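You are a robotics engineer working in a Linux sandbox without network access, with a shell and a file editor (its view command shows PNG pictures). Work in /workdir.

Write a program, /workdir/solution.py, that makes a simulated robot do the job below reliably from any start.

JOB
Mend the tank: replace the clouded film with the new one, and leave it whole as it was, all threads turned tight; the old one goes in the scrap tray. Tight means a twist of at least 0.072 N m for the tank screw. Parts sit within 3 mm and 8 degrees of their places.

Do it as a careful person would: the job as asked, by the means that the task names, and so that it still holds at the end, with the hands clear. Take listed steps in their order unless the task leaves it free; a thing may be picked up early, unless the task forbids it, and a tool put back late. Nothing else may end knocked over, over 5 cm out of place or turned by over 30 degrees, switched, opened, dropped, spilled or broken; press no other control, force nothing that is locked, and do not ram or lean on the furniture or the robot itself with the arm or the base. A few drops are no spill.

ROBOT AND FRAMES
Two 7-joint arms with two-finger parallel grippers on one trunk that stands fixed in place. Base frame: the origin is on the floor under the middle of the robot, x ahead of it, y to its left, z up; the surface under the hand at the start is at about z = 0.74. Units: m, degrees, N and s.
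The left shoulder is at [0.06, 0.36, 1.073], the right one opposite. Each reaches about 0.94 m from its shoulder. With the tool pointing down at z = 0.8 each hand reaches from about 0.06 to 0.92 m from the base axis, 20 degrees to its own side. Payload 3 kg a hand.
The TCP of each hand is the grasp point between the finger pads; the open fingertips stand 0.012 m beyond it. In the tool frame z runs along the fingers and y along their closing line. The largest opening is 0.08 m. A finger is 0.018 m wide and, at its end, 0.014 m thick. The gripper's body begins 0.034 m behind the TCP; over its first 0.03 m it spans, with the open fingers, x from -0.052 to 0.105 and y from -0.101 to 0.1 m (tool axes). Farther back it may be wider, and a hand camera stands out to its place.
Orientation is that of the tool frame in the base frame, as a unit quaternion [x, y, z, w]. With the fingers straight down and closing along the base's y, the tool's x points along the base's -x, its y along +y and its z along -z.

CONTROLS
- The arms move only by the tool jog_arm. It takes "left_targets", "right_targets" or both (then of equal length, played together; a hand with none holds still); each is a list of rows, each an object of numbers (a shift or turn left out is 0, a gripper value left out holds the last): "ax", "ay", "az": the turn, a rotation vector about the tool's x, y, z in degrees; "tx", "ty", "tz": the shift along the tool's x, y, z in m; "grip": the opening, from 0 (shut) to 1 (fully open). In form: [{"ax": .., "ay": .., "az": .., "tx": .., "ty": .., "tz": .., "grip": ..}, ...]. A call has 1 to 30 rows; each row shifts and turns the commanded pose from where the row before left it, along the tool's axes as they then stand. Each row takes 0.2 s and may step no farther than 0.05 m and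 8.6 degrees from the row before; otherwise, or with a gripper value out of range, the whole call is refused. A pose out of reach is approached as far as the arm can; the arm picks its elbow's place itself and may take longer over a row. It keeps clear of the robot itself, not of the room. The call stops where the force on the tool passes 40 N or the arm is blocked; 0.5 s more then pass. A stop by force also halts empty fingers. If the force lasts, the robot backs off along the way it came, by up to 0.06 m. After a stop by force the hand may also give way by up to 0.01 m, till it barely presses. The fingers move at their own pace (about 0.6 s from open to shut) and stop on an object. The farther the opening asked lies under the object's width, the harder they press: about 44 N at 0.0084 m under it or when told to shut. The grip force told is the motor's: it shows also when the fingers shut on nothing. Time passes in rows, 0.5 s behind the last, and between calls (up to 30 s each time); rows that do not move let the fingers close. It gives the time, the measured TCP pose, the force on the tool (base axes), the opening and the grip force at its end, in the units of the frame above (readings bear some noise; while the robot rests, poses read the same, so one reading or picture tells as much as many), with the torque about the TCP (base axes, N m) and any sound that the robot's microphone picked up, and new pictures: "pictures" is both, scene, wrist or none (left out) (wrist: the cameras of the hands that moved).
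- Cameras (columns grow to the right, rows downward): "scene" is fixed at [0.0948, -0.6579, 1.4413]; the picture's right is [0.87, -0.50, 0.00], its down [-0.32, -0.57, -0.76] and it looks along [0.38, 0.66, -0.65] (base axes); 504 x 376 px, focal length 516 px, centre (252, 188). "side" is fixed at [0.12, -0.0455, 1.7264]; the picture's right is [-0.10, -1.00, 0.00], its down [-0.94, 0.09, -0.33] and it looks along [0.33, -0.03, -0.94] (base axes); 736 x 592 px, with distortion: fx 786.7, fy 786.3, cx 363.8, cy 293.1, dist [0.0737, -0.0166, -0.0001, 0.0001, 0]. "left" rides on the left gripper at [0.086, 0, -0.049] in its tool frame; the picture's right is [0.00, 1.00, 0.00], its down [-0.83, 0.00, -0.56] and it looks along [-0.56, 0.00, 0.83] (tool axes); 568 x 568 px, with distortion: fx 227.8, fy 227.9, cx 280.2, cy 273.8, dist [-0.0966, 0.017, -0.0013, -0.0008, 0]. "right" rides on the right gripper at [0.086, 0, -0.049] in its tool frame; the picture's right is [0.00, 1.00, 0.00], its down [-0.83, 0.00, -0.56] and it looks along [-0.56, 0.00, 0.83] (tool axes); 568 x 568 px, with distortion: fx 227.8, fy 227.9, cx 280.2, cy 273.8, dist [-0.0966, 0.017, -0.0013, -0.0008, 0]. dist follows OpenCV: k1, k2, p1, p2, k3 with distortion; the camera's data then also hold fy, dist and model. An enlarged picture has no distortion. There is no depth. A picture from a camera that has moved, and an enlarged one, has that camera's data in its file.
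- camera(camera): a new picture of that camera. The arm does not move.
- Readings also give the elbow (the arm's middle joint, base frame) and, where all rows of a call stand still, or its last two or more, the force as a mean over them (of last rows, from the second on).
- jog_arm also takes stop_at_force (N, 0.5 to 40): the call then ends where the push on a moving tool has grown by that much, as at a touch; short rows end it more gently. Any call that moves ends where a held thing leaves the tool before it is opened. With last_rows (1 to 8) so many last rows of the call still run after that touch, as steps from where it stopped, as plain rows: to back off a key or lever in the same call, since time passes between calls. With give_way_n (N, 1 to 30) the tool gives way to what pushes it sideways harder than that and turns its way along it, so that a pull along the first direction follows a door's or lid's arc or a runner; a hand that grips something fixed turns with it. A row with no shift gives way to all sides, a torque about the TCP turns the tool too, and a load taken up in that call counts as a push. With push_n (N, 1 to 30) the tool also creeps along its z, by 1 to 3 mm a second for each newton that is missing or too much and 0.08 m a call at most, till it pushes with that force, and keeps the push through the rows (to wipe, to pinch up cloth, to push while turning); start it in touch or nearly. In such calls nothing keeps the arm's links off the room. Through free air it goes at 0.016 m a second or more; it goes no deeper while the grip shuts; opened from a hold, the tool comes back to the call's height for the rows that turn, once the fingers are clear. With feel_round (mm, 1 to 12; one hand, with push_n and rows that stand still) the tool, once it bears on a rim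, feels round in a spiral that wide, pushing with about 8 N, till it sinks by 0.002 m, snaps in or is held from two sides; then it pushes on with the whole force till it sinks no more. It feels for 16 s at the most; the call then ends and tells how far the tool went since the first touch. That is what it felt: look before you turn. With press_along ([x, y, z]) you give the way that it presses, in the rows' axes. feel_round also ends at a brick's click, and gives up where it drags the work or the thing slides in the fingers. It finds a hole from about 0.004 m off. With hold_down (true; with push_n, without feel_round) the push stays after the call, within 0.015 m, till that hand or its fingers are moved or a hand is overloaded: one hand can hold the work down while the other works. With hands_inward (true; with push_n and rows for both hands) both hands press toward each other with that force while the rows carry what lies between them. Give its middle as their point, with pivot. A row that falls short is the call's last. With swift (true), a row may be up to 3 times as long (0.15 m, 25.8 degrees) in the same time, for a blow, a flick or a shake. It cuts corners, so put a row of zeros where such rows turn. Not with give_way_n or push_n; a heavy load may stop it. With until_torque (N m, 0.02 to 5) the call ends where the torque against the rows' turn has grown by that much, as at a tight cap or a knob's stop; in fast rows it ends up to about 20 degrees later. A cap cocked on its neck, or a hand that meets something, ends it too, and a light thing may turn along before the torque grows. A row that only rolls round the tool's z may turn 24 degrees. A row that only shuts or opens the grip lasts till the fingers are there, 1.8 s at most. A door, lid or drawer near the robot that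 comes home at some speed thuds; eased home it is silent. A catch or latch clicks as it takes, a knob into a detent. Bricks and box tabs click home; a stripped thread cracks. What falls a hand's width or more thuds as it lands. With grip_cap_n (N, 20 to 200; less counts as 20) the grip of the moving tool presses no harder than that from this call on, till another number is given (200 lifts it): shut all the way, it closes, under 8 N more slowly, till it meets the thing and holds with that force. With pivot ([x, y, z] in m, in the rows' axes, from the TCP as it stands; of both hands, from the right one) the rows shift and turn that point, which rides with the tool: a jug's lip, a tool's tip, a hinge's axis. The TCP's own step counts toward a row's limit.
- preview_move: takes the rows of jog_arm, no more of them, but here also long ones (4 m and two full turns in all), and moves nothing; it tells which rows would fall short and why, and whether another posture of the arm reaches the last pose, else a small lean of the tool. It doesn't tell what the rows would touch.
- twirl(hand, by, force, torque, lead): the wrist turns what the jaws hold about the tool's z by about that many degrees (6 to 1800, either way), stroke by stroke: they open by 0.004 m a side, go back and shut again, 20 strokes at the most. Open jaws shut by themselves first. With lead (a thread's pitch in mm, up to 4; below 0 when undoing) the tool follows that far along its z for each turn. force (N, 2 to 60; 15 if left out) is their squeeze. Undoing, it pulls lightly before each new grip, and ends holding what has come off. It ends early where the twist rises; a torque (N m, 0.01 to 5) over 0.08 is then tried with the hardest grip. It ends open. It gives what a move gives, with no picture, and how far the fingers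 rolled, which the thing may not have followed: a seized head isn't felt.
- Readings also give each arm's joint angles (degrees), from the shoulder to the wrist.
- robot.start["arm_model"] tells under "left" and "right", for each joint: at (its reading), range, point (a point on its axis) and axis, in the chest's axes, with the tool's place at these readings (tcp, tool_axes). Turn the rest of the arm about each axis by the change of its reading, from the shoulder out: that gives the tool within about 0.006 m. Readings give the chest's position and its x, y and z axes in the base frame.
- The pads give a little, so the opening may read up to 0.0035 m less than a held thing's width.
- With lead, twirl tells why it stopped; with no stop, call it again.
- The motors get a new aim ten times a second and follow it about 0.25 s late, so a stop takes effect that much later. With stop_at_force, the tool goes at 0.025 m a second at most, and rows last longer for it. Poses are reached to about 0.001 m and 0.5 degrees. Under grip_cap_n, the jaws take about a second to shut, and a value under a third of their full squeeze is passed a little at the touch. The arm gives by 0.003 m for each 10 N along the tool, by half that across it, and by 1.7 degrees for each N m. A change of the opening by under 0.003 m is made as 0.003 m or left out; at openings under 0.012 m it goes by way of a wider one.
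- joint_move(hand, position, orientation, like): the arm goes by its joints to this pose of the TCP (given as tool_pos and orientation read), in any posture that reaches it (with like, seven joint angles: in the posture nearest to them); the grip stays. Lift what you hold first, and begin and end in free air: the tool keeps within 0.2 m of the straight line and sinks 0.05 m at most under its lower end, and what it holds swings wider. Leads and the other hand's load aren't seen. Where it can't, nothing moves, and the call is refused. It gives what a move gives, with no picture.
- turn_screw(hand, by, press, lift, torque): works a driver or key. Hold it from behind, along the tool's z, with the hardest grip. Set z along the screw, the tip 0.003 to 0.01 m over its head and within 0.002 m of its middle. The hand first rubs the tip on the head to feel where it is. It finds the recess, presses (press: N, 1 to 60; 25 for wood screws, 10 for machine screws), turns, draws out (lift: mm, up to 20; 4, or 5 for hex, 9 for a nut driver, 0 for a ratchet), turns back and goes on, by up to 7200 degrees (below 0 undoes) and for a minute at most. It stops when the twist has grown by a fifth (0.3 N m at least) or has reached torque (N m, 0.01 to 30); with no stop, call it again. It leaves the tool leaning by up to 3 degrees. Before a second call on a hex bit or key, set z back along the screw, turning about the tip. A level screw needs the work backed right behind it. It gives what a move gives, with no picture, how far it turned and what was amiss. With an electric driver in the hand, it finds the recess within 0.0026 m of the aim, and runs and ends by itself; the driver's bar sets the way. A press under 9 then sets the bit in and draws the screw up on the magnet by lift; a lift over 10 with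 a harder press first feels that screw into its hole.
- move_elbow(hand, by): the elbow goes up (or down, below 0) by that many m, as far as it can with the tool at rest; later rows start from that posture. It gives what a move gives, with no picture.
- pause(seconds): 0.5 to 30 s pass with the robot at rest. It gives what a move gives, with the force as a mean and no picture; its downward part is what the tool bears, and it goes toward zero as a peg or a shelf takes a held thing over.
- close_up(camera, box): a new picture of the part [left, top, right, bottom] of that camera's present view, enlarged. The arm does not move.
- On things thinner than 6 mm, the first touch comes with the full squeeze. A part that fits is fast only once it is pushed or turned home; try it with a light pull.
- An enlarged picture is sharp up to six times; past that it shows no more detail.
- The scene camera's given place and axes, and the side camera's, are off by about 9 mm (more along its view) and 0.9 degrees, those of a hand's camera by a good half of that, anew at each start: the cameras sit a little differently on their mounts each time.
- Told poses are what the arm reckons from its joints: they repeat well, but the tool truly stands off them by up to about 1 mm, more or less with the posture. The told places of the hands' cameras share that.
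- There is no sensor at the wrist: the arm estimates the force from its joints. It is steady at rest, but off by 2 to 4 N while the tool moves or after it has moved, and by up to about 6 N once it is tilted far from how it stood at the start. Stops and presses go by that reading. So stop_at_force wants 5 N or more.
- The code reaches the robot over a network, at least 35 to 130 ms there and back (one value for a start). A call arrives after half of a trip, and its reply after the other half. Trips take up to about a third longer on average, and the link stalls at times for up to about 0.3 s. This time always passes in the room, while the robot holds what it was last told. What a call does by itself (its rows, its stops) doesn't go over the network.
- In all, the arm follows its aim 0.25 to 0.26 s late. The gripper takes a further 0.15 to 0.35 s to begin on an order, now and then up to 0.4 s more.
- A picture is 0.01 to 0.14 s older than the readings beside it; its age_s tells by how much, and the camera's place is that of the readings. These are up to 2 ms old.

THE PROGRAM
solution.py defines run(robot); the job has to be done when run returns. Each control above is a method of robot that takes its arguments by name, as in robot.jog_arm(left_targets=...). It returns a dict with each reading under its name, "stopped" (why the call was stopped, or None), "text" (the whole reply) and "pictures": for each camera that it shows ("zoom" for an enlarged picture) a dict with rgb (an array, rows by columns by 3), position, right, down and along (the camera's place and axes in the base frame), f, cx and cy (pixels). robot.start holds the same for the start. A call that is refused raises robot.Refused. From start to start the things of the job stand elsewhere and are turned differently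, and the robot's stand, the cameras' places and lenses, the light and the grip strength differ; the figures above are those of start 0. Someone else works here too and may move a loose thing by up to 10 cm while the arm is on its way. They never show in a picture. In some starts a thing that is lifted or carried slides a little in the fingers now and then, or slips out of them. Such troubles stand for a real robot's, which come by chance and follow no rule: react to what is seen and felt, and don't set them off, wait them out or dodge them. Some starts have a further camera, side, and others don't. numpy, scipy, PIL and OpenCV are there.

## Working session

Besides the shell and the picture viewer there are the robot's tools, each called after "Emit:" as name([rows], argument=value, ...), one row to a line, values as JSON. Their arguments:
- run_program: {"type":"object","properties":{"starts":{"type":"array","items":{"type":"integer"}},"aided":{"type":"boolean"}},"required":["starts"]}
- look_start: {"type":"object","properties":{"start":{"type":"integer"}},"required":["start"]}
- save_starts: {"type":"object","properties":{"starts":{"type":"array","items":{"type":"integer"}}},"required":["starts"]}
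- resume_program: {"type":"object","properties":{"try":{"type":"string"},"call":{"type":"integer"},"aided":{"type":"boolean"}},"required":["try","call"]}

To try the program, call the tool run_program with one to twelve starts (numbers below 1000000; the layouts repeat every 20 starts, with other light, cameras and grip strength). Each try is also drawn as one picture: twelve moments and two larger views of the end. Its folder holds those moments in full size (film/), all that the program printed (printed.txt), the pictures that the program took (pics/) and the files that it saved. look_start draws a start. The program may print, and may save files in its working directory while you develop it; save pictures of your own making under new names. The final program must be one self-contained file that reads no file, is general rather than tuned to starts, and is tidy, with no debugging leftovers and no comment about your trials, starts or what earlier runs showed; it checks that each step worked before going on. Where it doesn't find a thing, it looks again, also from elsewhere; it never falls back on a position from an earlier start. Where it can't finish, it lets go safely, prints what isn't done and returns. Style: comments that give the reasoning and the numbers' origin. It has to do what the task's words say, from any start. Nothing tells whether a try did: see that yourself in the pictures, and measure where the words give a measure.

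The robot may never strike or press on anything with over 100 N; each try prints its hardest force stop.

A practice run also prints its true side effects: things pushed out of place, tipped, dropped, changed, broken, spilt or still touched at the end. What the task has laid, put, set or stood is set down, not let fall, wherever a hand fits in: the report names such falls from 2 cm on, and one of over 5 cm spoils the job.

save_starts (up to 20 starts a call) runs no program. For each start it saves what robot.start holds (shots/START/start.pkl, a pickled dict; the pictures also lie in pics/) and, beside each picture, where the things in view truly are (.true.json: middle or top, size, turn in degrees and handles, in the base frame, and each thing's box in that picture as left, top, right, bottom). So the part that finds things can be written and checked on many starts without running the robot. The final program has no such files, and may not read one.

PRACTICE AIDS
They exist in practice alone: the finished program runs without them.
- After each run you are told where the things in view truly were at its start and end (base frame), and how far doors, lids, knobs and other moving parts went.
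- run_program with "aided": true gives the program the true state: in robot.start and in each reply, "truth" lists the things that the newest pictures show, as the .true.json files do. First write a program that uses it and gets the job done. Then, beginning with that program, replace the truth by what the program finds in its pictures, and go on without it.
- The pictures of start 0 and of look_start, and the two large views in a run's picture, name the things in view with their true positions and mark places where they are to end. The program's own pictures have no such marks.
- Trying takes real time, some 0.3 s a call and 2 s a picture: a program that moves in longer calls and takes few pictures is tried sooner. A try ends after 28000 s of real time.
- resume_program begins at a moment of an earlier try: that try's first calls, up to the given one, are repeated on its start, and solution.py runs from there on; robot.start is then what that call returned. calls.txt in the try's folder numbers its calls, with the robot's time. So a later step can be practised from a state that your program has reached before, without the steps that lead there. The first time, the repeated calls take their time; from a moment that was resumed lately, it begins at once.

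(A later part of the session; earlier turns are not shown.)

Emit:
run_program(starts=[200,201,202,203,204,205,206,207,208,209,210,211], aided=false)

```text
start 200: the program ran to its end; ended at 1208 s after 603 calls; force stops 0; side effects: none; picture: runs/056_start200/film.png
truly, at the start (base frame, m): film middle [0.438, 0.14, 0.765], turned 82.0 degrees; blue clamp ring middle [0.53, -0.075, 0.782], turned -90.0 degrees; tank screw middle [0.483, -0.025, 0.78], turned -90.0 degrees; tank screw middle [0.483, -0.125, 0.78], turned -90.0 degrees; tank screw middle [0.577, -0.025, 0.78], turned -90.0 degrees; tank screw middle [0.577, -0.125, 0.78], turned -90.0 degrees; clouded film middle [0.53, -0.075, 0.783], turned -90.0 degrees; scrap tray top [0.5, -0.305, 0.753], turned 90.0 degrees; teal work t-shirt middle [0.799, 0.315, 0.781], its own corners (two of the hem, then the upper outer ends) [[0.843, 0.451, 0.742], [0.817, 0.315, 0.741], [0.722, 0.401, 0.743], [0.878, 0.385, 0.741]], the middle of its top edge [0.79, 0.176, 0.749], 13% lying open; resin tank leaflet middle [0.747, -0.097, 0.873], turned -92.0 degrees; scrap tray middle [0.5, -0.305, 0.76], turned -90.0 degrees; stubby screwdriver middle [0.335, -0.242, 0.797], turned 95.0 degrees; resin tank body middle [0.53, -0.075, 0.769], turned -90.0 degrees; folded teal t-shirt middle [0.477, 0.441, 0.769], turned -89.0 degrees; resin tank parts board middle [0.46, -0.075, 0.759], turned -90.0 degrees; folded teal t-shirt middle [0.494, 0.446, 0.749], turned -91.0 degrees
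truly, at the end (base frame, m): film middle [0.527, -0.077, 0.783], turned -90.0 degrees; blue clamp ring middle [0.527, -0.077, 0.782], turned -90.0 degrees; tank screw middle [0.48, -0.027, 0.78], turned -66.0 degrees; tank screw middle [0.48, -0.127, 0.78], turned -70.0 degrees; tank screw middle [0.574, -0.027, 0.78], turned -119.0 degrees; tank screw middle [0.574, -0.127, 0.78], turned -61.0 degrees; clouded film middle [0.496, -0.306, 0.761], turned 0.0 degrees; scrap tray top [0.498, -0.306, 0.753], turned 90.0 degrees; folded teal t-shirt middle [0.477, 0.441, 0.769], turned -89.0 degrees; stubby screwdriver middle [0.332, -0.243, 0.797], turned 95.0 degrees; folded teal t-shirt middle [0.494, 0.446, 0.749], turned -91.0 degrees; scrap tray middle [0.498, -0.306, 0.76], turned -90.0 degrees
The tank is mended.

start 201: the program ran to its end; ended at 1255 s after 602 calls; force stops 0; side effects: none; picture: runs/056_start201/film.png
truly, at the start (base frame, m): film middle [0.547, 0.228, 0.765], turned -109.0 degrees; blue clamp ring middle [0.63, 0.025, 0.782], turned -90.0 degrees; tank screw middle [0.583, 0.075, 0.78], turned -90.0 degrees; tank screw middle [0.583, -0.025, 0.78], turned -90.0 degrees; tank screw middle [0.677, 0.075, 0.78], turned -90.0 degrees; tank screw middle [0.677, -0.025, 0.78], turned -90.0 degrees; clouded film middle [0.63, 0.025, 0.783], turned -90.0 degrees; scrap tray top [0.6, -0.205, 0.753], turned 90.0 degrees; stubby screwdriver middle [0.435, -0.142, 0.797], turned 95.0 degrees; scrap tray middle [0.6, -0.205, 0.76], turned -90.0 degrees; resin tank body middle [0.63, 0.025, 0.769], turned -90.0 degrees; resin tank parts board middle [0.56, 0.025, 0.759], turned -90.0 degrees; folded teal t-shirt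 middle [0.577, 0.541, 0.769], turned -89.0 degrees; resin tank leaflet middle [0.861, -0.025, 0.873], turned -84.0 degrees; folded teal t-shirt middle [0.594, 0.546, 0.749], turned -91.0 degrees
truly, at the end (base frame, m): film middle [0.634, 0.025, 0.783], turned 90.0 degrees; blue clamp ring middle [0.634, 0.024, 0.782], turned -90.0 degrees; tank screw middle [0.587, 0.074, 0.78], turned -17.0 degrees; tank screw middle [0.587, -0.026, 0.78], turned -31.0 degrees; tank screw middle [0.681, 0.074, 0.78], turned -117.0 degrees; tank screw middle [0.681, -0.026, 0.78], turned 151.0 degrees; clouded film middle [0.6, -0.204, 0.761], turned 0.0 degrees; scrap tray top [0.604, -0.202, 0.753], turned 91.0 degrees; stubby screwdriver middle [0.438, -0.142, 0.797], turned 95.0 degrees; folded teal t-shirt middle [0.577, 0.541, 0.769], turned -89.0 degrees; folded teal t-shirt middle [0.594, 0.546, 0.749], turned -91.0 degrees; scrap tray middle [0.604, -0.202, 0.76], turned -89.0 degrees
The tank is mended.

start 202: the program ran to its end; ended at 1257 s after 610 calls; force stops 0; side effects: none; picture: runs/056_start202/film.png
truly, at the start (base frame, m): film middle [0.421, 0.352, 0.766], turned 176.0 degrees; blue clamp ring middle [0.53, 0.125, 0.782], turned -90.0 degrees; tank screw middle [0.483, 0.175, 0.78], turned -90.0 degrees; tank screw middle [0.483, 0.075, 0.78], turned -90.0 degrees; tank screw middle [0.577, 0.175, 0.78], turned -90.0 degrees; tank screw middle [0.577, 0.075, 0.78], turned -90.0 degrees; clouded film middle [0.53, 0.125, 0.783], turned -90.0 degrees; scrap tray top [0.5, -0.105, 0.753], turned 90.0 degrees; stubby screwdriver middle [0.335, -0.042, 0.797], turned 95.0 degrees; scrap tray middle [0.5, -0.105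, 0.76], turned -90.0 degrees; folded teal t-shirt middle [0.477, 0.641, 0.769], turned -89.0 degrees; resin tank body middle [0.53, 0.125, 0.769], turned -90.0 degrees; resin tank parts board middle [0.46, 0.125, 0.759], turned -90.0 degrees; folded teal t-shirt middle [0.494, 0.646, 0.749], turned -91.0 degrees; resin tank leaflet middle [0.747, 0.05, 0.873], turned -91.0 degrees; teal work t-shirt middle [0.799, 0.515, 0.781], its own corners (two of the hem, then the upper outer ends) [[0.843, 0.651, 0.742], [0.817, 0.515, 0.741], [0.722, 0.601, 0.743], [0.878, 0.585, 0.741]], the middle of its top edge [0.79, 0.376, 0.749], 13% lying open
truly, at the end (base frame, m): film middle [0.529, 0.13, 0.783], turned -90.0 degrees; blue clamp ring middle [0.529, 0.129, 0.782], turned -90.0 degrees; tank screw middle [0.481, 0.179, 0.78], turned -155.0 degrees; tank screw middle [0.482, 0.079, 0.78], turned 104.0 degrees; tank screw middle [0.575, 0.18, 0.78], turned -71.0 degrees; tank screw middle [0.576, 0.08, 0.78], turned -57.0 degrees; clouded film middle [0.498, -0.1, 0.761], turned 0.0 degrees; scrap tray top [0.5, -0.101, 0.753], turned 90.0 degrees; folded teal t-shirt middle [0.477, 0.641, 0.769], turned -89.0 degrees; stubby screwdriver middle [0.334, -0.038, 0.797], turned 95.0 degrees; folded teal t-shirt middle [0.494, 0.646, 0.749], turned -91.0 degrees; scrap tray middle [0.5, -0.101, 0.76], turned -90.0 degrees
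The tank is mended.

start 203: the program ran to its end; ended at 1199 s after 611 calls; force stops 0; side effects: none; picture: runs/056_start203/film.png
truly, at the start (base frame, m): film middle [0.497, 0.114, 0.766], turned -177.0 degrees; blue clamp ring middle [0.53, -0.075, 0.782], turned -90.0 degrees; tank screw middle [0.483, -0.025, 0.78], turned -90.0 degrees; tank screw middle [0.483, -0.125, 0.78], turned -90.0 degrees; tank screw middle [0.577, -0.025, 0.78], turned -90.0 degrees; tank screw middle [0.577, -0.125, 0.78], turned -90.0 degrees; clouded film middle [0.53, -0.075, 0.783], turned -90.0 degrees; scrap tray top [0.5, -0.305, 0.753], turned 90.0 degrees; stubby screwdriver middle [0.335, -0.242, 0.797], turned 95.0 degrees; scrap tray middle [0.5, -0.305, 0.76], turned -90.0 degrees; resin tank leaflet middle [0.755, -0.067, 0.873], turned -91.0 degrees; teal work t-shirt middle [0.799, 0.315, 0.781], its own corners (two of the hem, then the upper outer ends) [[0.843, 0.451, 0.742], [0.817, 0.315, 0.741], [0.722, 0.401, 0.743], [0.878, 0.385, 0.741]], the middle of its top edge [0.79, 0.176, 0.749], 13% lying open; resin tank body middle [0.53, -0.075, 0.769], turned -90.0 degrees; resin tank parts board middle [0.46, -0.075, 0.759], turned -90.0 degrees; folded teal t-shirt middle [0.477, 0.441, 0.769], turned -89.0 degrees; folded teal t-shirt middle [0.494, 0.446, 0.749], turned -91.0 degrees
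truly, at the end (base frame, m): film middle [0.534, -0.078, 0.783], turned 90.0 degrees; blue clamp ring middle [0.534, -0.078, 0.782], turned -90.0 degrees; tank screw middle [0.487, -0.028, 0.78], turned -166.0 degrees; tank screw middle [0.487, -0.128, 0.78], turned 97.0 degrees; tank screw middle [0.581, -0.029, 0.78], turned -123.0 degrees; tank screw middle [0.581, -0.129, 0.78], turned -63.0 degrees; clouded film middle [0.501, -0.309, 0.761], turned 0.0 degrees; scrap tray top [0.503, -0.308, 0.753], turned 90.0 degrees; folded teal t-shirt middle [0.477, 0.441, 0.769], turned -89.0 degrees; stubby screwdriver middle [0.338, -0.244, 0.797], turned 95.0 degrees; folded teal t-shirt middle [0.494, 0.446, 0.749], turned -91.0 degrees; scrap tray middle [0.503, -0.308, 0.76], turned -90.0 degrees
The tank is mended.

start 204: the program ran to its end; ended at 758 s after 440 calls; force stops 3, the hardest at 46 N; side effects: none; picture: runs/056_start204/film.png
truly, at the start (base frame, m): film middle [0.479, 0.207, 0.766], turned -123.0 degrees; blue clamp ring middle [0.58, -0.025, 0.782], turned -90.0 degrees; tank screw middle [0.533, 0.025, 0.78], turned -90.0 degrees; tank screw middle [0.533, -0.075, 0.78], turned -90.0 degrees; tank screw middle [0.627, 0.025, 0.78], turned -90.0 degrees; tank screw middle [0.627, -0.075, 0.78], turned -90.0 degrees; clouded film middle [0.58, -0.025, 0.783], turned -90.0 degrees; scrap tray top [0.55, -0.255, 0.753], turned 90.0 degrees; stubby screwdriver middle [0.385, -0.192, 0.797], turned 95.0 degrees; scrap tray middle [0.55, -0.255, 0.76], turned -90.0 degrees; teal work t-shirt middle [0.849, 0.366, 0.781], its own corners (two of the hem, then the upper outer ends) [[0.893, 0.501, 0.742],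 [0.867, 0.365, 0.741], [0.772, 0.452, 0.743], [0.927, 0.435, 0.741]], the middle of its top edge [0.84, 0.226, 0.749], 13% lying open; resin tank leaflet middle [0.801, -0.045, 0.873], turned -92.0 degrees; resin tank body middle [0.58, -0.025, 0.769], turned -90.0 degrees; resin tank parts board middle [0.51, -0.025, 0.759], turned -90.0 degrees; folded teal t-shirt middle [0.526, 0.491, 0.769], turned -89.0 degrees; folded teal t-shirt middle [0.543, 0.496, 0.749], turned -91.0 degrees
truly, at the end (base frame, m): film middle [0.582, -0.023, 0.783], turned 90.0 degrees; blue clamp ring middle [0.454, -0.033, 0.753], turned -89.0 degrees; tank screw middle [0.395, 0.242, 0.758], turned -153.0 degrees; tank screw middle [0.394, 0.141, 0.758], turned -16.0 degrees; tank screw middle [0.395, 0.175, 0.758], turned -107.0 degrees; tank screw middle [0.395, 0.209, 0.758], turned 114.0 degrees; clouded film middle [0.546, -0.254, 0.761], turned 0.0 degrees; scrap tray top [0.55, -0.253, 0.753], turned 90.0 degrees; stubby screwdriver middle [0.385, -0.19, 0.797], turned 95.0 degrees; folded teal t-shirt middle [0.526, 0.491, 0.769], turned -89.0 degrees; folded teal t-shirt middle [0.543, 0.496, 0.749], turned -91.0 degrees; scrap tray middle [0.55, -0.253, 0.76], turned -90.0 degrees
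the clamp ring slipped or was held back; looking again
the clamp ring slipped or was held back; looking again
the clamp ring is no longer where it was; looking again
the fingers met something on their way to the clamp ring; looking again
the fingers met something on their way to the clamp ring; looking again
the fingers met something on their way to the clamp ring; looking again
Stopped: the clamp ring did not get to its place. Not done: put the clamp ring back, put the screws back, drive the screws in, tighten the screws.

start 205: the program ran to its end; ended at 1039 s after 586 calls; force stops 0; side effects: none; picture: runs/056_start205/film.png
truly, at the start (base frame, m): film middle [0.513, 0.254, 0.766], turned -148.0 degrees; blue clamp ring middle [0.53, 0.025, 0.782], turned -90.0 degrees; tank screw middle [0.483, 0.075, 0.78], turned -90.0 degrees; tank screw middle [0.483, -0.025, 0.78], turned -90.0 degrees; tank screw middle [0.577, 0.075, 0.78], turned -90.0 degrees; tank screw middle [0.577, -0.025, 0.78], turned -90.0 degrees; clouded film middle [0.53, 0.025, 0.783], turned -90.0 degrees; scrap tray top [0.5, -0.205, 0.753], turned 90.0 degrees; scrap tray middle [0.5, -0.205, 0.76], turned -90.0 degrees; resin tank leaflet middle [0.75, -0.013, 0.873], turned -89.0 degrees; resin tank body middle [0.53, 0.025, 0.769], turned -90.0 degrees; stubby screwdriver middle [0.335, -0.142, 0.797], turned 95.0 degrees; teal work t-shirt middle [0.799, 0.416, 0.781], its own corners (two of the hem, then the upper outer ends) [[0.843, 0.551, 0.742], [0.817, 0.415, 0.741], [0.722, 0.501, 0.743], [0.877, 0.485, 0.741]], the middle of its top edge [0.79, 0.276, 0.749], 13% lying open; resin tank parts board middle [0.46, 0.025, 0.759], turned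 -90.0 degrees; folded teal t-shirt middle [0.476, 0.541, 0.769], turned -89.0 degrees; folded teal t-shirt middle [0.493, 0.546, 0.749], turned -91.0 degrees
truly, at the end (base frame, m): film middle [0.531, 0.027, 0.783], turned 90.0 degrees; blue clamp ring middle [0.385, 0.006, 0.753], turned -90.0 degrees; tank screw middle [0.378, 0.041, 0.752], turned 108.0 degrees; tank screw middle [0.344, 0.191, 0.758], turned 32.0 degrees; tank screw middle [0.344, 0.225, 0.758], turned -104.0 degrees; tank screw middle [0.344, 0.259, 0.758], turned 162.0 degrees; clouded film middle [0.498, -0.204, 0.761], turned 0.0 degrees; scrap tray top [0.501, -0.203, 0.753], turned 90.0 degrees; folded teal t-shirt middle [0.476, 0.541, 0.769], turned -89.0 degrees; stubby screwdriver middle [0.335, -0.14, 0.797], turned 95.0 degrees; folded teal t-shirt middle [0.493, 0.546, 0.749], turned -91.0 degrees; scrap tray middle [0.501, -0.203, 0.76], turned -90.0 degrees
a screw is no longer held by its head; trying again
a screw lies badly in the fingers; trying again
a screw was held back; trying again
a screw does not swing into line; trying again
a screw does not swing into line; trying again
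a screw does not swing into line; trying again
Stopped: a screw does not swing into line. Not done: take the screws out of the ring, put the clamp ring back, put the screws back, drive the screws in, tighten the screws.

start 206: the program ran to its end; ended at 1236 s after 629 calls; force stops 0; side effects: none; picture: runs/056_start206/film.png
truly, at the start (base frame, m): film middle [0.542, 0.152, 0.763], turned 78.0 degrees; blue clamp ring middle [0.53, -0.075, 0.782], turned -90.0 degrees; tank screw middle [0.483, -0.025, 0.78], turned -90.0 degrees; tank screw middle [0.483, -0.125, 0.78], turned -90.0 degrees; tank screw middle [0.577, -0.025, 0.78], turned -90.0 degrees; tank screw middle [0.577, -0.125, 0.78], turned -90.0 degrees; clouded film middle [0.53, -0.075, 0.783], turned -90.0 degrees; scrap tray top [0.5, -0.305, 0.753], turned 90.0 degrees; scrap tray middle [0.5, -0.305, 0.76], turned -90.0 degrees; resin tank leaflet middle [0.748, -0.049, 0.873], turned -93.0 degrees; resin tank body middle [0.53, -0.075, 0.769], turned -90.0 degrees; stubby screwdriver middle [0.335, -0.242, 0.797], turned 95.0 degrees; resin tank parts board middle [0.46, -0.075, 0.759], turned -90.0 degrees; teal work t-shirt middle [0.799, 0.315, 0.781], its own corners (two of the hem, then the upper outer ends) [[0.843, 0.451, 0.742], [0.817, 0.315, 0.741], [0.722, 0.401, 0.743], [0.878, 0.385, 0.741]], the middle of its top edge [0.79, 0.176, 0.749], 13% lying open; folded teal t-shirt middle [0.477, 0.441, 0.769], turned -89.0 degrees; folded teal t-shirt middle [0.494, 0.446, 0.749], turned -91.0 degrees
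truly, at the end (base frame, m): film middle [0.532, -0.07, 0.783], turned -90.0 degrees; blue clamp ring middle [0.532, -0.07, 0.782], turned -90.0 degrees; tank screw middle [0.485, -0.02, 0.78], turned -119.0 degrees; tank screw middle [0.485, -0.12, 0.78], turned 56.0 degrees; tank screw middle [0.579, -0.02, 0.78], turned -3.0 degrees; tank screw middle [0.579, -0.12, 0.78], turned -67.0 degrees; clouded film middle [0.499, -0.301, 0.761], turned 0.0 degrees; scrap tray top [0.502, -0.301, 0.753], turned 90.0 degrees; folded teal t-shirt middle [0.477, 0.441, 0.769], turned -89.0 degrees; folded teal t-shirt middle [0.494, 0.446, 0.749], turned -91.0 degrees; stubby screwdriver middle [0.336, -0.238, 0.797], turned 95.0 degrees; scrap tray middle [0.502, -0.301, 0.76], turned -90.0 degrees
the new film slipped or was held back; looking again
The tank is mended.

start 207: the program ran to its end; ended at 1282 s after 636 calls; force stops 1, the hardest at 40 N; side effects: none; picture: runs/056_start207/film.png
truly, at the start (base frame, m): film middle [0.456, 0.324, 0.764], turned -179.0 degrees; blue clamp ring middle [0.53, 0.125, 0.782], turned -90.0 degrees; tank screw middle [0.483, 0.175, 0.78], turned -90.0 degrees; tank screw middle [0.483, 0.075, 0.78], turned -90.0 degrees; tank screw middle [0.577, 0.175, 0.78], turned -90.0 degrees; tank screw middle [0.577, 0.075, 0.78], turned -90.0 degrees; clouded film middle [0.53, 0.125, 0.783], turned -90.0 degrees; scrap tray top [0.5, -0.105, 0.753], turned 90.0 degrees; stubby screwdriver middle [0.335, -0.042, 0.797], turned 95.0 degrees; scrap tray middle [0.5, -0.105, 0.76], turned -90.0 degrees; resin tank body middle [0.53, 0.125, 0.769], turned -90.0 degrees; resin tank parts board middle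 [0.46, 0.125, 0.759], turned -90.0 degrees; folded teal t-shirt middle [0.476, 0.641, 0.769], turned -89.0 degrees; folded teal t-shirt middle [0.493, 0.646, 0.749], turned -91.0 degrees; resin tank leaflet middle [0.755, 0.143, 0.873], turned -92.0 degrees; teal work t-shirt middle [0.799, 0.516, 0.781], its own corners (two of the hem, then the upper outer ends) [[0.843, 0.651, 0.742], [0.817, 0.515, 0.741], [0.722, 0.601, 0.743], [0.877, 0.585, 0.741]], the middle of its top edge [0.79, 0.376, 0.749], 13% lying open
truly, at the end (base frame, m): film middle [0.523, 0.125, 0.783], turned 90.0 degrees; blue clamp ring middle [0.523, 0.124, 0.782], turned -90.0 degrees; tank screw middle [0.477, 0.175, 0.78], turned -42.0 degrees; tank screw middle [0.477, 0.075, 0.78], turned -65.0 degrees; tank screw middle [0.571, 0.175, 0.78], turned -55.0 degrees; tank screw middle [0.571, 0.075, 0.78], turned -161.0 degrees; clouded film middle [0.495, -0.105, 0.761], turned 0.0 degrees; scrap tray top [0.496, -0.105, 0.753], turned 90.0 degrees; folded teal t-shirt middle [0.476, 0.641, 0.769], turned -89.0 degrees; stubby screwdriver middle [0.329, -0.041, 0.797], turned 95.0 degrees; scrap tray middle [0.496, -0.105, 0.76], turned -90.0 degrees
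The tank is mended.

start 208: the program ran to its end; ended at 1195 s after 602 calls; force stops 0; side effects: none; picture: runs/056_start208/film.png
truly, at the start (base frame, m): film middle [0.55, 0.309, 0.764], turned -1.0 degrees; blue clamp ring middle [0.63, 0.025, 0.782], turned -90.0 degrees; tank screw middle [0.583, 0.075, 0.78], turned -90.0 degrees; tank screw middle [0.583, -0.025, 0.78], turned -90.0 degrees; tank screw middle [0.677, 0.075, 0.78], turned -90.0 degrees; tank screw middle [0.677, -0.025, 0.78], turned -90.0 degrees; clouded film middle [0.63, 0.025, 0.783], turned -90.0 degrees; scrap tray top [0.6, -0.205, 0.753], turned 90.0 degrees; scrap tray middle [0.6, -0.205, 0.76], turned -90.0 degrees; folded teal t-shirt middle [0.576, 0.541, 0.769], turned -89.0 degrees; stubby screwdriver middle [0.435, -0.142, 0.797], turned 95.0 degrees; folded teal t-shirt middle [0.593, 0.546, 0.749], turned -91.0 degrees; teal work t-shirt middle [0.899, 0.416, 0.781], its own corners (two of the hem, then the upper outer ends) [[0.943, 0.551, 0.742], [0.917, 0.415, 0.741], [0.822, 0.502, 0.743], [0.977, 0.485, 0.741]], the middle of its top edge [0.89, 0.276, 0.749], 13% lying open; resin tank body middle [0.63, 0.025, 0.769], turned -90.0 degrees; resin tank parts board middle [0.56, 0.025, 0.759], turned -90.0 degrees; resin tank leaflet middle [0.862, 0.038, 0.873], turned -89.0 degrees
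truly, at the end (base frame, m): film middle [0.626, 0.032, 0.783], turned -90.0 degrees; blue clamp ring middle [0.626, 0.032, 0.782], turned -90.0 degrees; tank screw middle [0.579, 0.082, 0.78], turned -72.0 degrees; tank screw middle [0.58, -0.018, 0.78], turned 153.0 degrees; tank screw middle [0.673, 0.082, 0.78], turned -118.0 degrees; tank screw middle [0.674, -0.018, 0.78], turned -108.0 degrees; clouded film middle [0.597, -0.2, 0.761], turned 0.0 degrees; scrap tray top [0.598, -0.199, 0.753], turned 90.0 degrees; stubby screwdriver middle [0.433, -0.136, 0.797], turned 95.0 degrees; folded teal t-shirt middle [0.576, 0.541, 0.769], turned -89.0 degrees; folded teal t-shirt middle [0.593, 0.546, 0.749], turned -91.0 degrees; scrap tray middle [0.598, -0.199, 0.76], turned -90.0 degrees
The tank is mended.

start 209: the program ran to its end; ended at 1278 s after 609 calls; force stops 0; side effects: none; picture: runs/056_start209/film.png
truly, at the start (base frame, m): film middle [0.507, 0.319, 0.766], turned 76.0 degrees; blue clamp ring middle [0.63, 0.125, 0.782], turned -90.0 degrees; tank screw middle [0.583, 0.175, 0.78], turned -90.0 degrees; tank screw middle [0.583, 0.075, 0.78], turned -90.0 degrees; tank screw middle [0.677, 0.175, 0.78], turned -90.0 degrees; tank screw middle [0.677, 0.075, 0.78], turned -90.0 degrees; clouded film middle [0.63, 0.125, 0.783], turned -90.0 degrees; scrap tray top [0.6, -0.105, 0.753], turned 90.0 degrees; scrap tray middle [0.6, -0.105, 0.76], turned -90.0 degrees; stubby screwdriver middle [0.435, -0.042, 0.797], turned 95.0 degrees; resin tank parts board middle [0.56, 0.125, 0.759], turned -90.0 degrees; resin tank body middle [0.63, 0.125, 0.769], turned -90.0 degrees; resin tank leaflet middle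 [0.857, 0.104, 0.873], turned -95.0 degrees; folded teal t-shirt middle [0.577, 0.641, 0.769], turned -89.0 degrees
truly, at the end (base frame, m): film middle [0.626, 0.119, 0.783], turned -90.0 degrees; blue clamp ring middle [0.626, 0.119, 0.782], turned -90.0 degrees; tank screw middle [0.579, 0.17, 0.78], turned -17.0 degrees; tank screw middle [0.579, 0.07, 0.78], turned -59.0 degrees; tank screw middle [0.673, 0.17, 0.78], turned 113.0 degrees; tank screw middle [0.673, 0.07, 0.78], turned -68.0 degrees; clouded film middle [0.596, -0.109, 0.761], turned 0.0 degrees; scrap tray top [0.597, -0.108, 0.753], turned 90.0 degrees; stubby screwdriver middle [0.43, -0.045, 0.797], turned 81.0 degrees; folded teal t-shirt middle [0.577, 0.641, 0.769], turned -89.0 degrees; folded teal t-shirt middle [0.594, 0.646, 0.749], turned -91.0 degrees; scrap tray middle [0.597, -0.108, 0.76], turned -90.0 degrees
The tank is mended.

start 210: the program ran to its end; ended at 1258 s after 606 calls; force stops 0; side effects: none; picture: runs/056_start210/film.png
truly, at the start (base frame, m): film middle [0.513, 0.386, 0.766], turned -170.0 degrees; blue clamp ring middle [0.53, 0.125, 0.782], turned -90.0 degrees; tank screw middle [0.483, 0.175, 0.78], turned -90.0 degrees; tank screw middle [0.483, 0.075, 0.78], turned -90.0 degrees; tank screw middle [0.577, 0.175, 0.78], turned -90.0 degrees; tank screw middle [0.577, 0.075, 0.78], turned -90.0 degrees; clouded film middle [0.53, 0.125, 0.783], turned -90.0 degrees; scrap tray top [0.5, -0.105, 0.753], turned 90.0 degrees; stubby screwdriver middle [0.335, -0.042, 0.797], turned 95.0 degrees; scrap tray middle [0.5, -0.105, 0.76], turned -90.0 degrees; resin tank body middle [0.53, 0.125, 0.769], turned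 -90.0 degrees; resin tank parts board middle [0.46, 0.125, 0.759], turned -90.0 degrees; folded teal t-shirt middle [0.477, 0.641, 0.769], turned -89.0 degrees; resin tank leaflet middle [0.754, 0.112, 0.873], turned -89.0 degrees; folded teal t-shirt middle [0.494, 0.646, 0.749], turned -91.0 degrees; teal work t-shirt middle [0.799, 0.515, 0.781], its own corners (two of the hem, then the upper outer ends) [[0.843, 0.651, 0.742], [0.817, 0.515, 0.741], [0.722, 0.601, 0.743], [0.878, 0.585, 0.741]], the middle of its top edge [0.79, 0.376, 0.749], 13% lying open
truly, at the end (base frame, m): film middle [0.531, 0.135, 0.783], turned 90.0 degrees; blue clamp ring middle [0.531, 0.135, 0.782], turned -90.0 degrees; tank screw middle [0.483, 0.184, 0.78], turned -114.0 degrees; tank screw middle [0.484, 0.084, 0.78], turned 149.0 degrees; tank screw middle [0.577, 0.184, 0.78], turned -120.0 degrees; tank screw middle [0.578, 0.084, 0.78], turned 25.0 degrees; clouded film middle [0.499, -0.097, 0.761], turned 0.0 degrees; scrap tray top [0.502, -0.096, 0.753], turned 91.0 degrees; folded teal t-shirt middle [0.477, 0.641, 0.769], turned -89.0 degrees; folded teal t-shirt middle [0.494, 0.646, 0.749], turned -91.0 degrees; stubby screwdriver middle [0.336, -0.035, 0.797], turned 95.0 degrees; scrap tray middle [0.502, -0.096, 0.76], turned -89.0 degrees
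The tank is mended.

start 211: the program ran to its end; ended at 1285 s after 628 calls; force stops 0; side effects: none; picture: runs/056_start211/film.png
truly, at the start (base frame, m): film middle [0.442, 0.306, 0.765], turned 56.0 degrees; blue clamp ring middle [0.53, 0.075, 0.782], turned -90.0 degrees; tank screw middle [0.483, 0.125, 0.78], turned -90.0 degrees; tank screw middle [0.483, 0.025, 0.78], turned -90.0 degrees; tank screw middle [0.577, 0.125, 0.78], turned -90.0 degrees; tank screw middle [0.577, 0.025, 0.78], turned -90.0 degrees; clouded film middle [0.53, 0.075, 0.783], turned -90.0 degrees; scrap tray top [0.5, -0.155, 0.753], turned 90.0 degrees; stubby screwdriver middle [0.335, -0.092, 0.797], turned 95.0 degrees; scrap tray middle [0.5, -0.155, 0.76], turned -90.0 degrees; resin tank body middle [0.53, 0.075, 0.769], turned -90.0 degrees; resin tank parts board middle [0.46, 0.075, 0.759], turned -90.0 degrees; folded teal t-shirt middle [0.477, 0.591, 0.769], turned -89.0 degrees; folded teal t-shirt middle [0.494, 0.596, 0.749], turned -91.0 degrees; resin tank leaflet middle [0.756, 0.095, 0.873], turned -95.0 degrees; teal work t-shirt middle [0.799, 0.465, 0.781], its own corners (two of the hem, then the upper outer ends) [[0.843, 0.601, 0.742], [0.817, 0.465, 0.741], [0.722, 0.551, 0.743], [0.878, 0.535, 0.741]], the middle of its top edge [0.79, 0.326, 0.749], 13% lying open
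truly, at the end (base frame, m): film middle [0.531, 0.08, 0.783], turned -90.0 degrees; blue clamp ring middle [0.531, 0.08, 0.782], turned -90.0 degrees; tank screw middle [0.484, 0.129, 0.78], turned 154.0 degrees; tank screw middle [0.484, 0.029, 0.78], turned -24.0 degrees; tank screw middle [0.578, 0.129, 0.78], turned -50.0 degrees; tank screw middle [0.578, 0.029, 0.78], turned -21.0 degrees; clouded film middle [0.499, -0.152, 0.761], turned 0.0 degrees; scrap tray top [0.501, -0.152, 0.753], turned 90.0 degrees; folded teal t-shirt middle [0.477, 0.591, 0.769], turned -89.0 degrees; folded teal t-shirt middle [0.494, 0.596, 0.749], turned -91.0 degrees; stubby screwdriver middle [0.336, -0.089, 0.797], turned 95.0 degrees; scrap tray middle [0.501, -0.152, 0.76], turned -90.0 degrees
The tank is mended.
```

```bash
cd /workdir; cat dev/pics.py dev/tcp.py; python dev/tcp.py 056_start204 335 440 | head -70; sed -n '335,400p' runs/056_start204/calls.txt | tr '\n' ';'
```

```text
import json,glob,os,sys
run,lo,hi=sys.argv[1],int(sys.argv[2]),int(sys.argv[3])
out=[]
for f in sorted(glob.glob(f'/workdir/runs/{run}/pics/*.json'),key=lambda f:int(os.path.basename(f).split('_')[0])):
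    if 'true' in f: continue
    n=int(os.path.basename(f).split('_')[0])
    if lo<=n<=hi:
        d=json.load(open(f)); out.append('%d%s:%s'%(n,os.path.basename(f).split('_')[1][0],','.join('%d'%(x*1000) for x in d['position'])))
print(' '.join(out))
"""TCP pose at each picture of a run, with its call number."""
import json,glob,os,sys,numpy as np
sys.path.insert(0,'/tmp'); import final_v2 as S
from scipy.spatial.transform import Rotation
run,lo,hi=sys.argv[1],int(sys.argv[2]),int(sys.argv[3])
calls=[l.split() for l in open(f'/workdir/runs/{run}/calls.txt')]
pc=[c for c in calls if c[3] in ('camera','close_up')]
fs=[f for f in sorted(glob.glob(f'/workdir/runs/{run}/pics/*.json'),key=lambda f:int(os.path.basename(f).split('_')[0])) if 'true' not in f and not os.path.basename(f).startswith('000')]
assert len(fs)==len(pc),(len(fs),len(pc))
for f,c in zip(fs,pc):
    n=int(os.path.basename(f).split('_')[0])
    if lo<=n<=hi:
        d=json.load(open(f)); axes=np.column_stack([d[k] for k in ('right','down','along')])
        T=S.pose(d['position'],Rotation.from_matrix(axes).as_matrix())@S.inv(S.CAMERA)
        print('pic',n,'call',c[0],c[1],'tcp %.1f %.1f %.1f'%tuple(T[:3,3]*1000),'z-axis %.1f %.1f'%tuple(np.degrees(T[:2,2])),'yaw %.0f'%S.heading(S.pose(R=T[:3,:3]@S.DOWN)))
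pic 336 call 292 574.5 tcp 482.9 8.1 798.8 z-axis -0.0 -0.2 yaw -80
pic 338 call 294 575.8 tcp 482.9 8.1 798.8 z-axis -0.0 -0.2 yaw -80
pic 347 call 302 585.6 tcp 395.1 175.4 790.6 z-axis -0.1 -0.2 yaw -80
pic 350 call 305 588.7 tcp 394.6 177.0 781.7 z-axis 2.4 -0.2 yaw -80
pic 356 call 311 595.1 tcp 395.1 175.1 801.7 z-axis 0.1 0.0 yaw -80
pic 359 call 314 597.6 tcp 394.7 141.7 801.7 z-axis 0.1 0.0 yaw -80
pic 361 call 316 598.8 tcp 394.8 141.7 801.7 z-axis 0.1 0.0 yaw -80
pic 364 call 319 602.4 tcp 388.4 -91.6 798.3 z-axis 0.1 0.0 yaw -80
pic 366 call 321 603.7 tcp 388.4 -91.6 798.2 z-axis 0.1 0.0 yaw -80
pic 375 call 329 613.9 tcp 395.3 141.3 790.2 z-axis 0.1 0.0 yaw -80
pic 378 call 332 617.0 tcp 394.0 141.4 782.0 z-axis 1.7 0.1 yaw -80
pic 384 call 338 623.0 tcp 394.2 141.0 801.4 z-axis -0.1 -0.1 yaw -80
pic 387 call 341 626.9 tcp 532.6 -21.1 818.2 z-axis -0.2 0.2 yaw -90
pic 391 call 345 631.3 tcp 388.4 -42.1 789.0 z-axis 0.0 0.0 yaw -90
pic 399 call 353 640.2 tcp 389.3 -41.9 823.5 z-axis -0.1 -0.3 yaw -90
pic 403 call 356 643.2 tcp 534.0 -21.0 818.2 z-axis -0.1 -0.4 yaw -91
pic 407 call 360 647.4 tcp 388.3 -41.0 788.3 z-axis 0.2 -0.0 yaw -91
pic 413 call 366 655.9 tcp 388.5 -40.7 812.9 z-axis -0.2 0.1 yaw -91
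pic 419 call 372 664.4 tcp 478.6 -28.4 862.5 z-axis 0.1 -0.1 yaw -91
pic 422 call 375 669.4 tcp 435.7 -41.6 971.1 z-axis 0.0 -0.2 yaw -0
pic 424 call 377 670.9 tcp 435.7 -41.6 971.1 z-axis 0.0 -0.2 yaw -0
pic 429 call 381 677.7 tcp 458.0 -29.6 791.4 z-axis 22.1 -0.0 yaw -91
pic 433 call 385 680.5 tcp 457.8 -29.6 831.2 z-axis 22.1 0.0 yaw -90
pic 436 call 388 686.2 tcp 504.7 -30.5 970.7 z-axis 0.0 0.1 yaw -0
pic 438 call 390 687.7 tcp 504.6 -30.5 970.7 z-axis 0.0 0.1 yaw -0
335 621.1 s jog_arm;336 621.9 s jog_arm;337 622.9 s pause;338 623.0 s close_up;339 625.8 s jog_arm;340 626.8 s pause;341 626.9 s close_up;342 628.2 s jog_arm;343 630.2 s jog_arm;344 631.2 s pause;345 631.3 s close_up;346 632.2 s jog_arm;347 634.2 s jog_arm;348 635.3 s jog_arm;349 636.9 s jog_arm;350 638.3 s jog_arm;351 639.0 s jog_arm;352 640.1 s pause;353 640.2 s close_up;354 642.1 s jog_arm;355 643.1 s pause;356 643.2 s close_up;357 644.2 s jog_arm;358 646.2 s jog_arm;359 647.3 s pause;360 647.4 s close_up;361 648.2 s jog_arm;362 650.2 s jog_arm;363 651.4 s jog_arm;364 654.8 s jog_arm;365 655.8 s pause;366 655.9 s close_up;367 660.1 s jog_arm;368 661.2 s jog_arm;369 662.4 s jog_arm;370 663.2 s jog_arm;371 664.3 s pause;372 664.4 s close_up;373 668.2 s jog_arm;374 669.3 s pause;375 669.4 s camera;376 670.8 s pause;377 670.9 s close_up;378 672.4 s jog_arm;379 676.5 s jog_arm;380 677.6 s pause;381 677.7 s close_up;382 678.6 s jog_arm;383 679.3 s jog_arm;384 680.5 s pause;385 680.5 s close_up;386 685.0 s jog_arm;387 686.1 s pause;388 686.2 s camera;389 687.6 s pause;390 687.7 s close_up;391 691.4 s jog_arm;392 692.4 s pause;393 692.5 s close_up;394 693.4 s jog_arm;395 699.2 s jog_arm;396 700.0 s jog_arm;397 701.1 s pause;398 701.1 s close_up;399 702.0 s jog_arm;400 702.9 s jog_arm;
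```

```bash
cd /workdir && ls && ls dev && wc -l dev/p*.py solution.py && ls runs | tail -20
```

```text
F
L
R
S
T
__pycache__
build.sh
dev
final.sh
mont.py
pics
runs
shots
solution.py
start0
tools_sum.py
v
base.py
cfg.py
dbg.py
depths.py
e1.py
e2.py
e3.py
e4.py
e5.py
e6.py
e7.py
e8.py
e9.py
ed.py
feeds.py
kin.py
margins.py
mkstate.py
mounts.pkl
off.py
p0_doc.py
p1_geom.py
p2_fit.py
p3_find.py
p3b_screw.py
p4_hand.py
p5_job.py
pics.py
shift.py
state.py
t1.py
t10.py
t11.py
t12.py
t13.py
t14.py
t15.py
t16.py
t17.py
t18.py
t19.py
t2.py
t20.py
t21.py
t22.py
t23.py
t24.py
t25.py
t26.py
t27.py
t28.py
t29.py
t3.py
t4.py
t5.py
t6.py
t7.py
t8.py
t9.py
tcp.py
x1.py
x10.py
x11.py
x12.py
x13.py
x14.py
x15.py
x16.py
x17.py
x18.py
x19.py
x2.py
x20.py
x21.py
x22.py
x3.py
x4.py
x5.py
x6.py
x7.py
x8.py
x9.py
xlib.py
    10 dev/p0_doc.py
   113 dev/p1_geom.py
   284 dev/p2_fit.py
   124 dev/p3_find.py
   196 dev/p3b_screw.py
   211 dev/p4_hand.py
   756 dev/p5_job.py
     9 dev/pics.py
  1669 solution.py
  3372 total
054_start145
054_start147
054_start150
054_start151
054_start155
054_start158
054_start159
055_start147
056_start200
056_start201
056_start202
056_start203
056_start204
056_start205
056_start206
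056_start207
056_start208
056_start209
056_start210
056_start211
```

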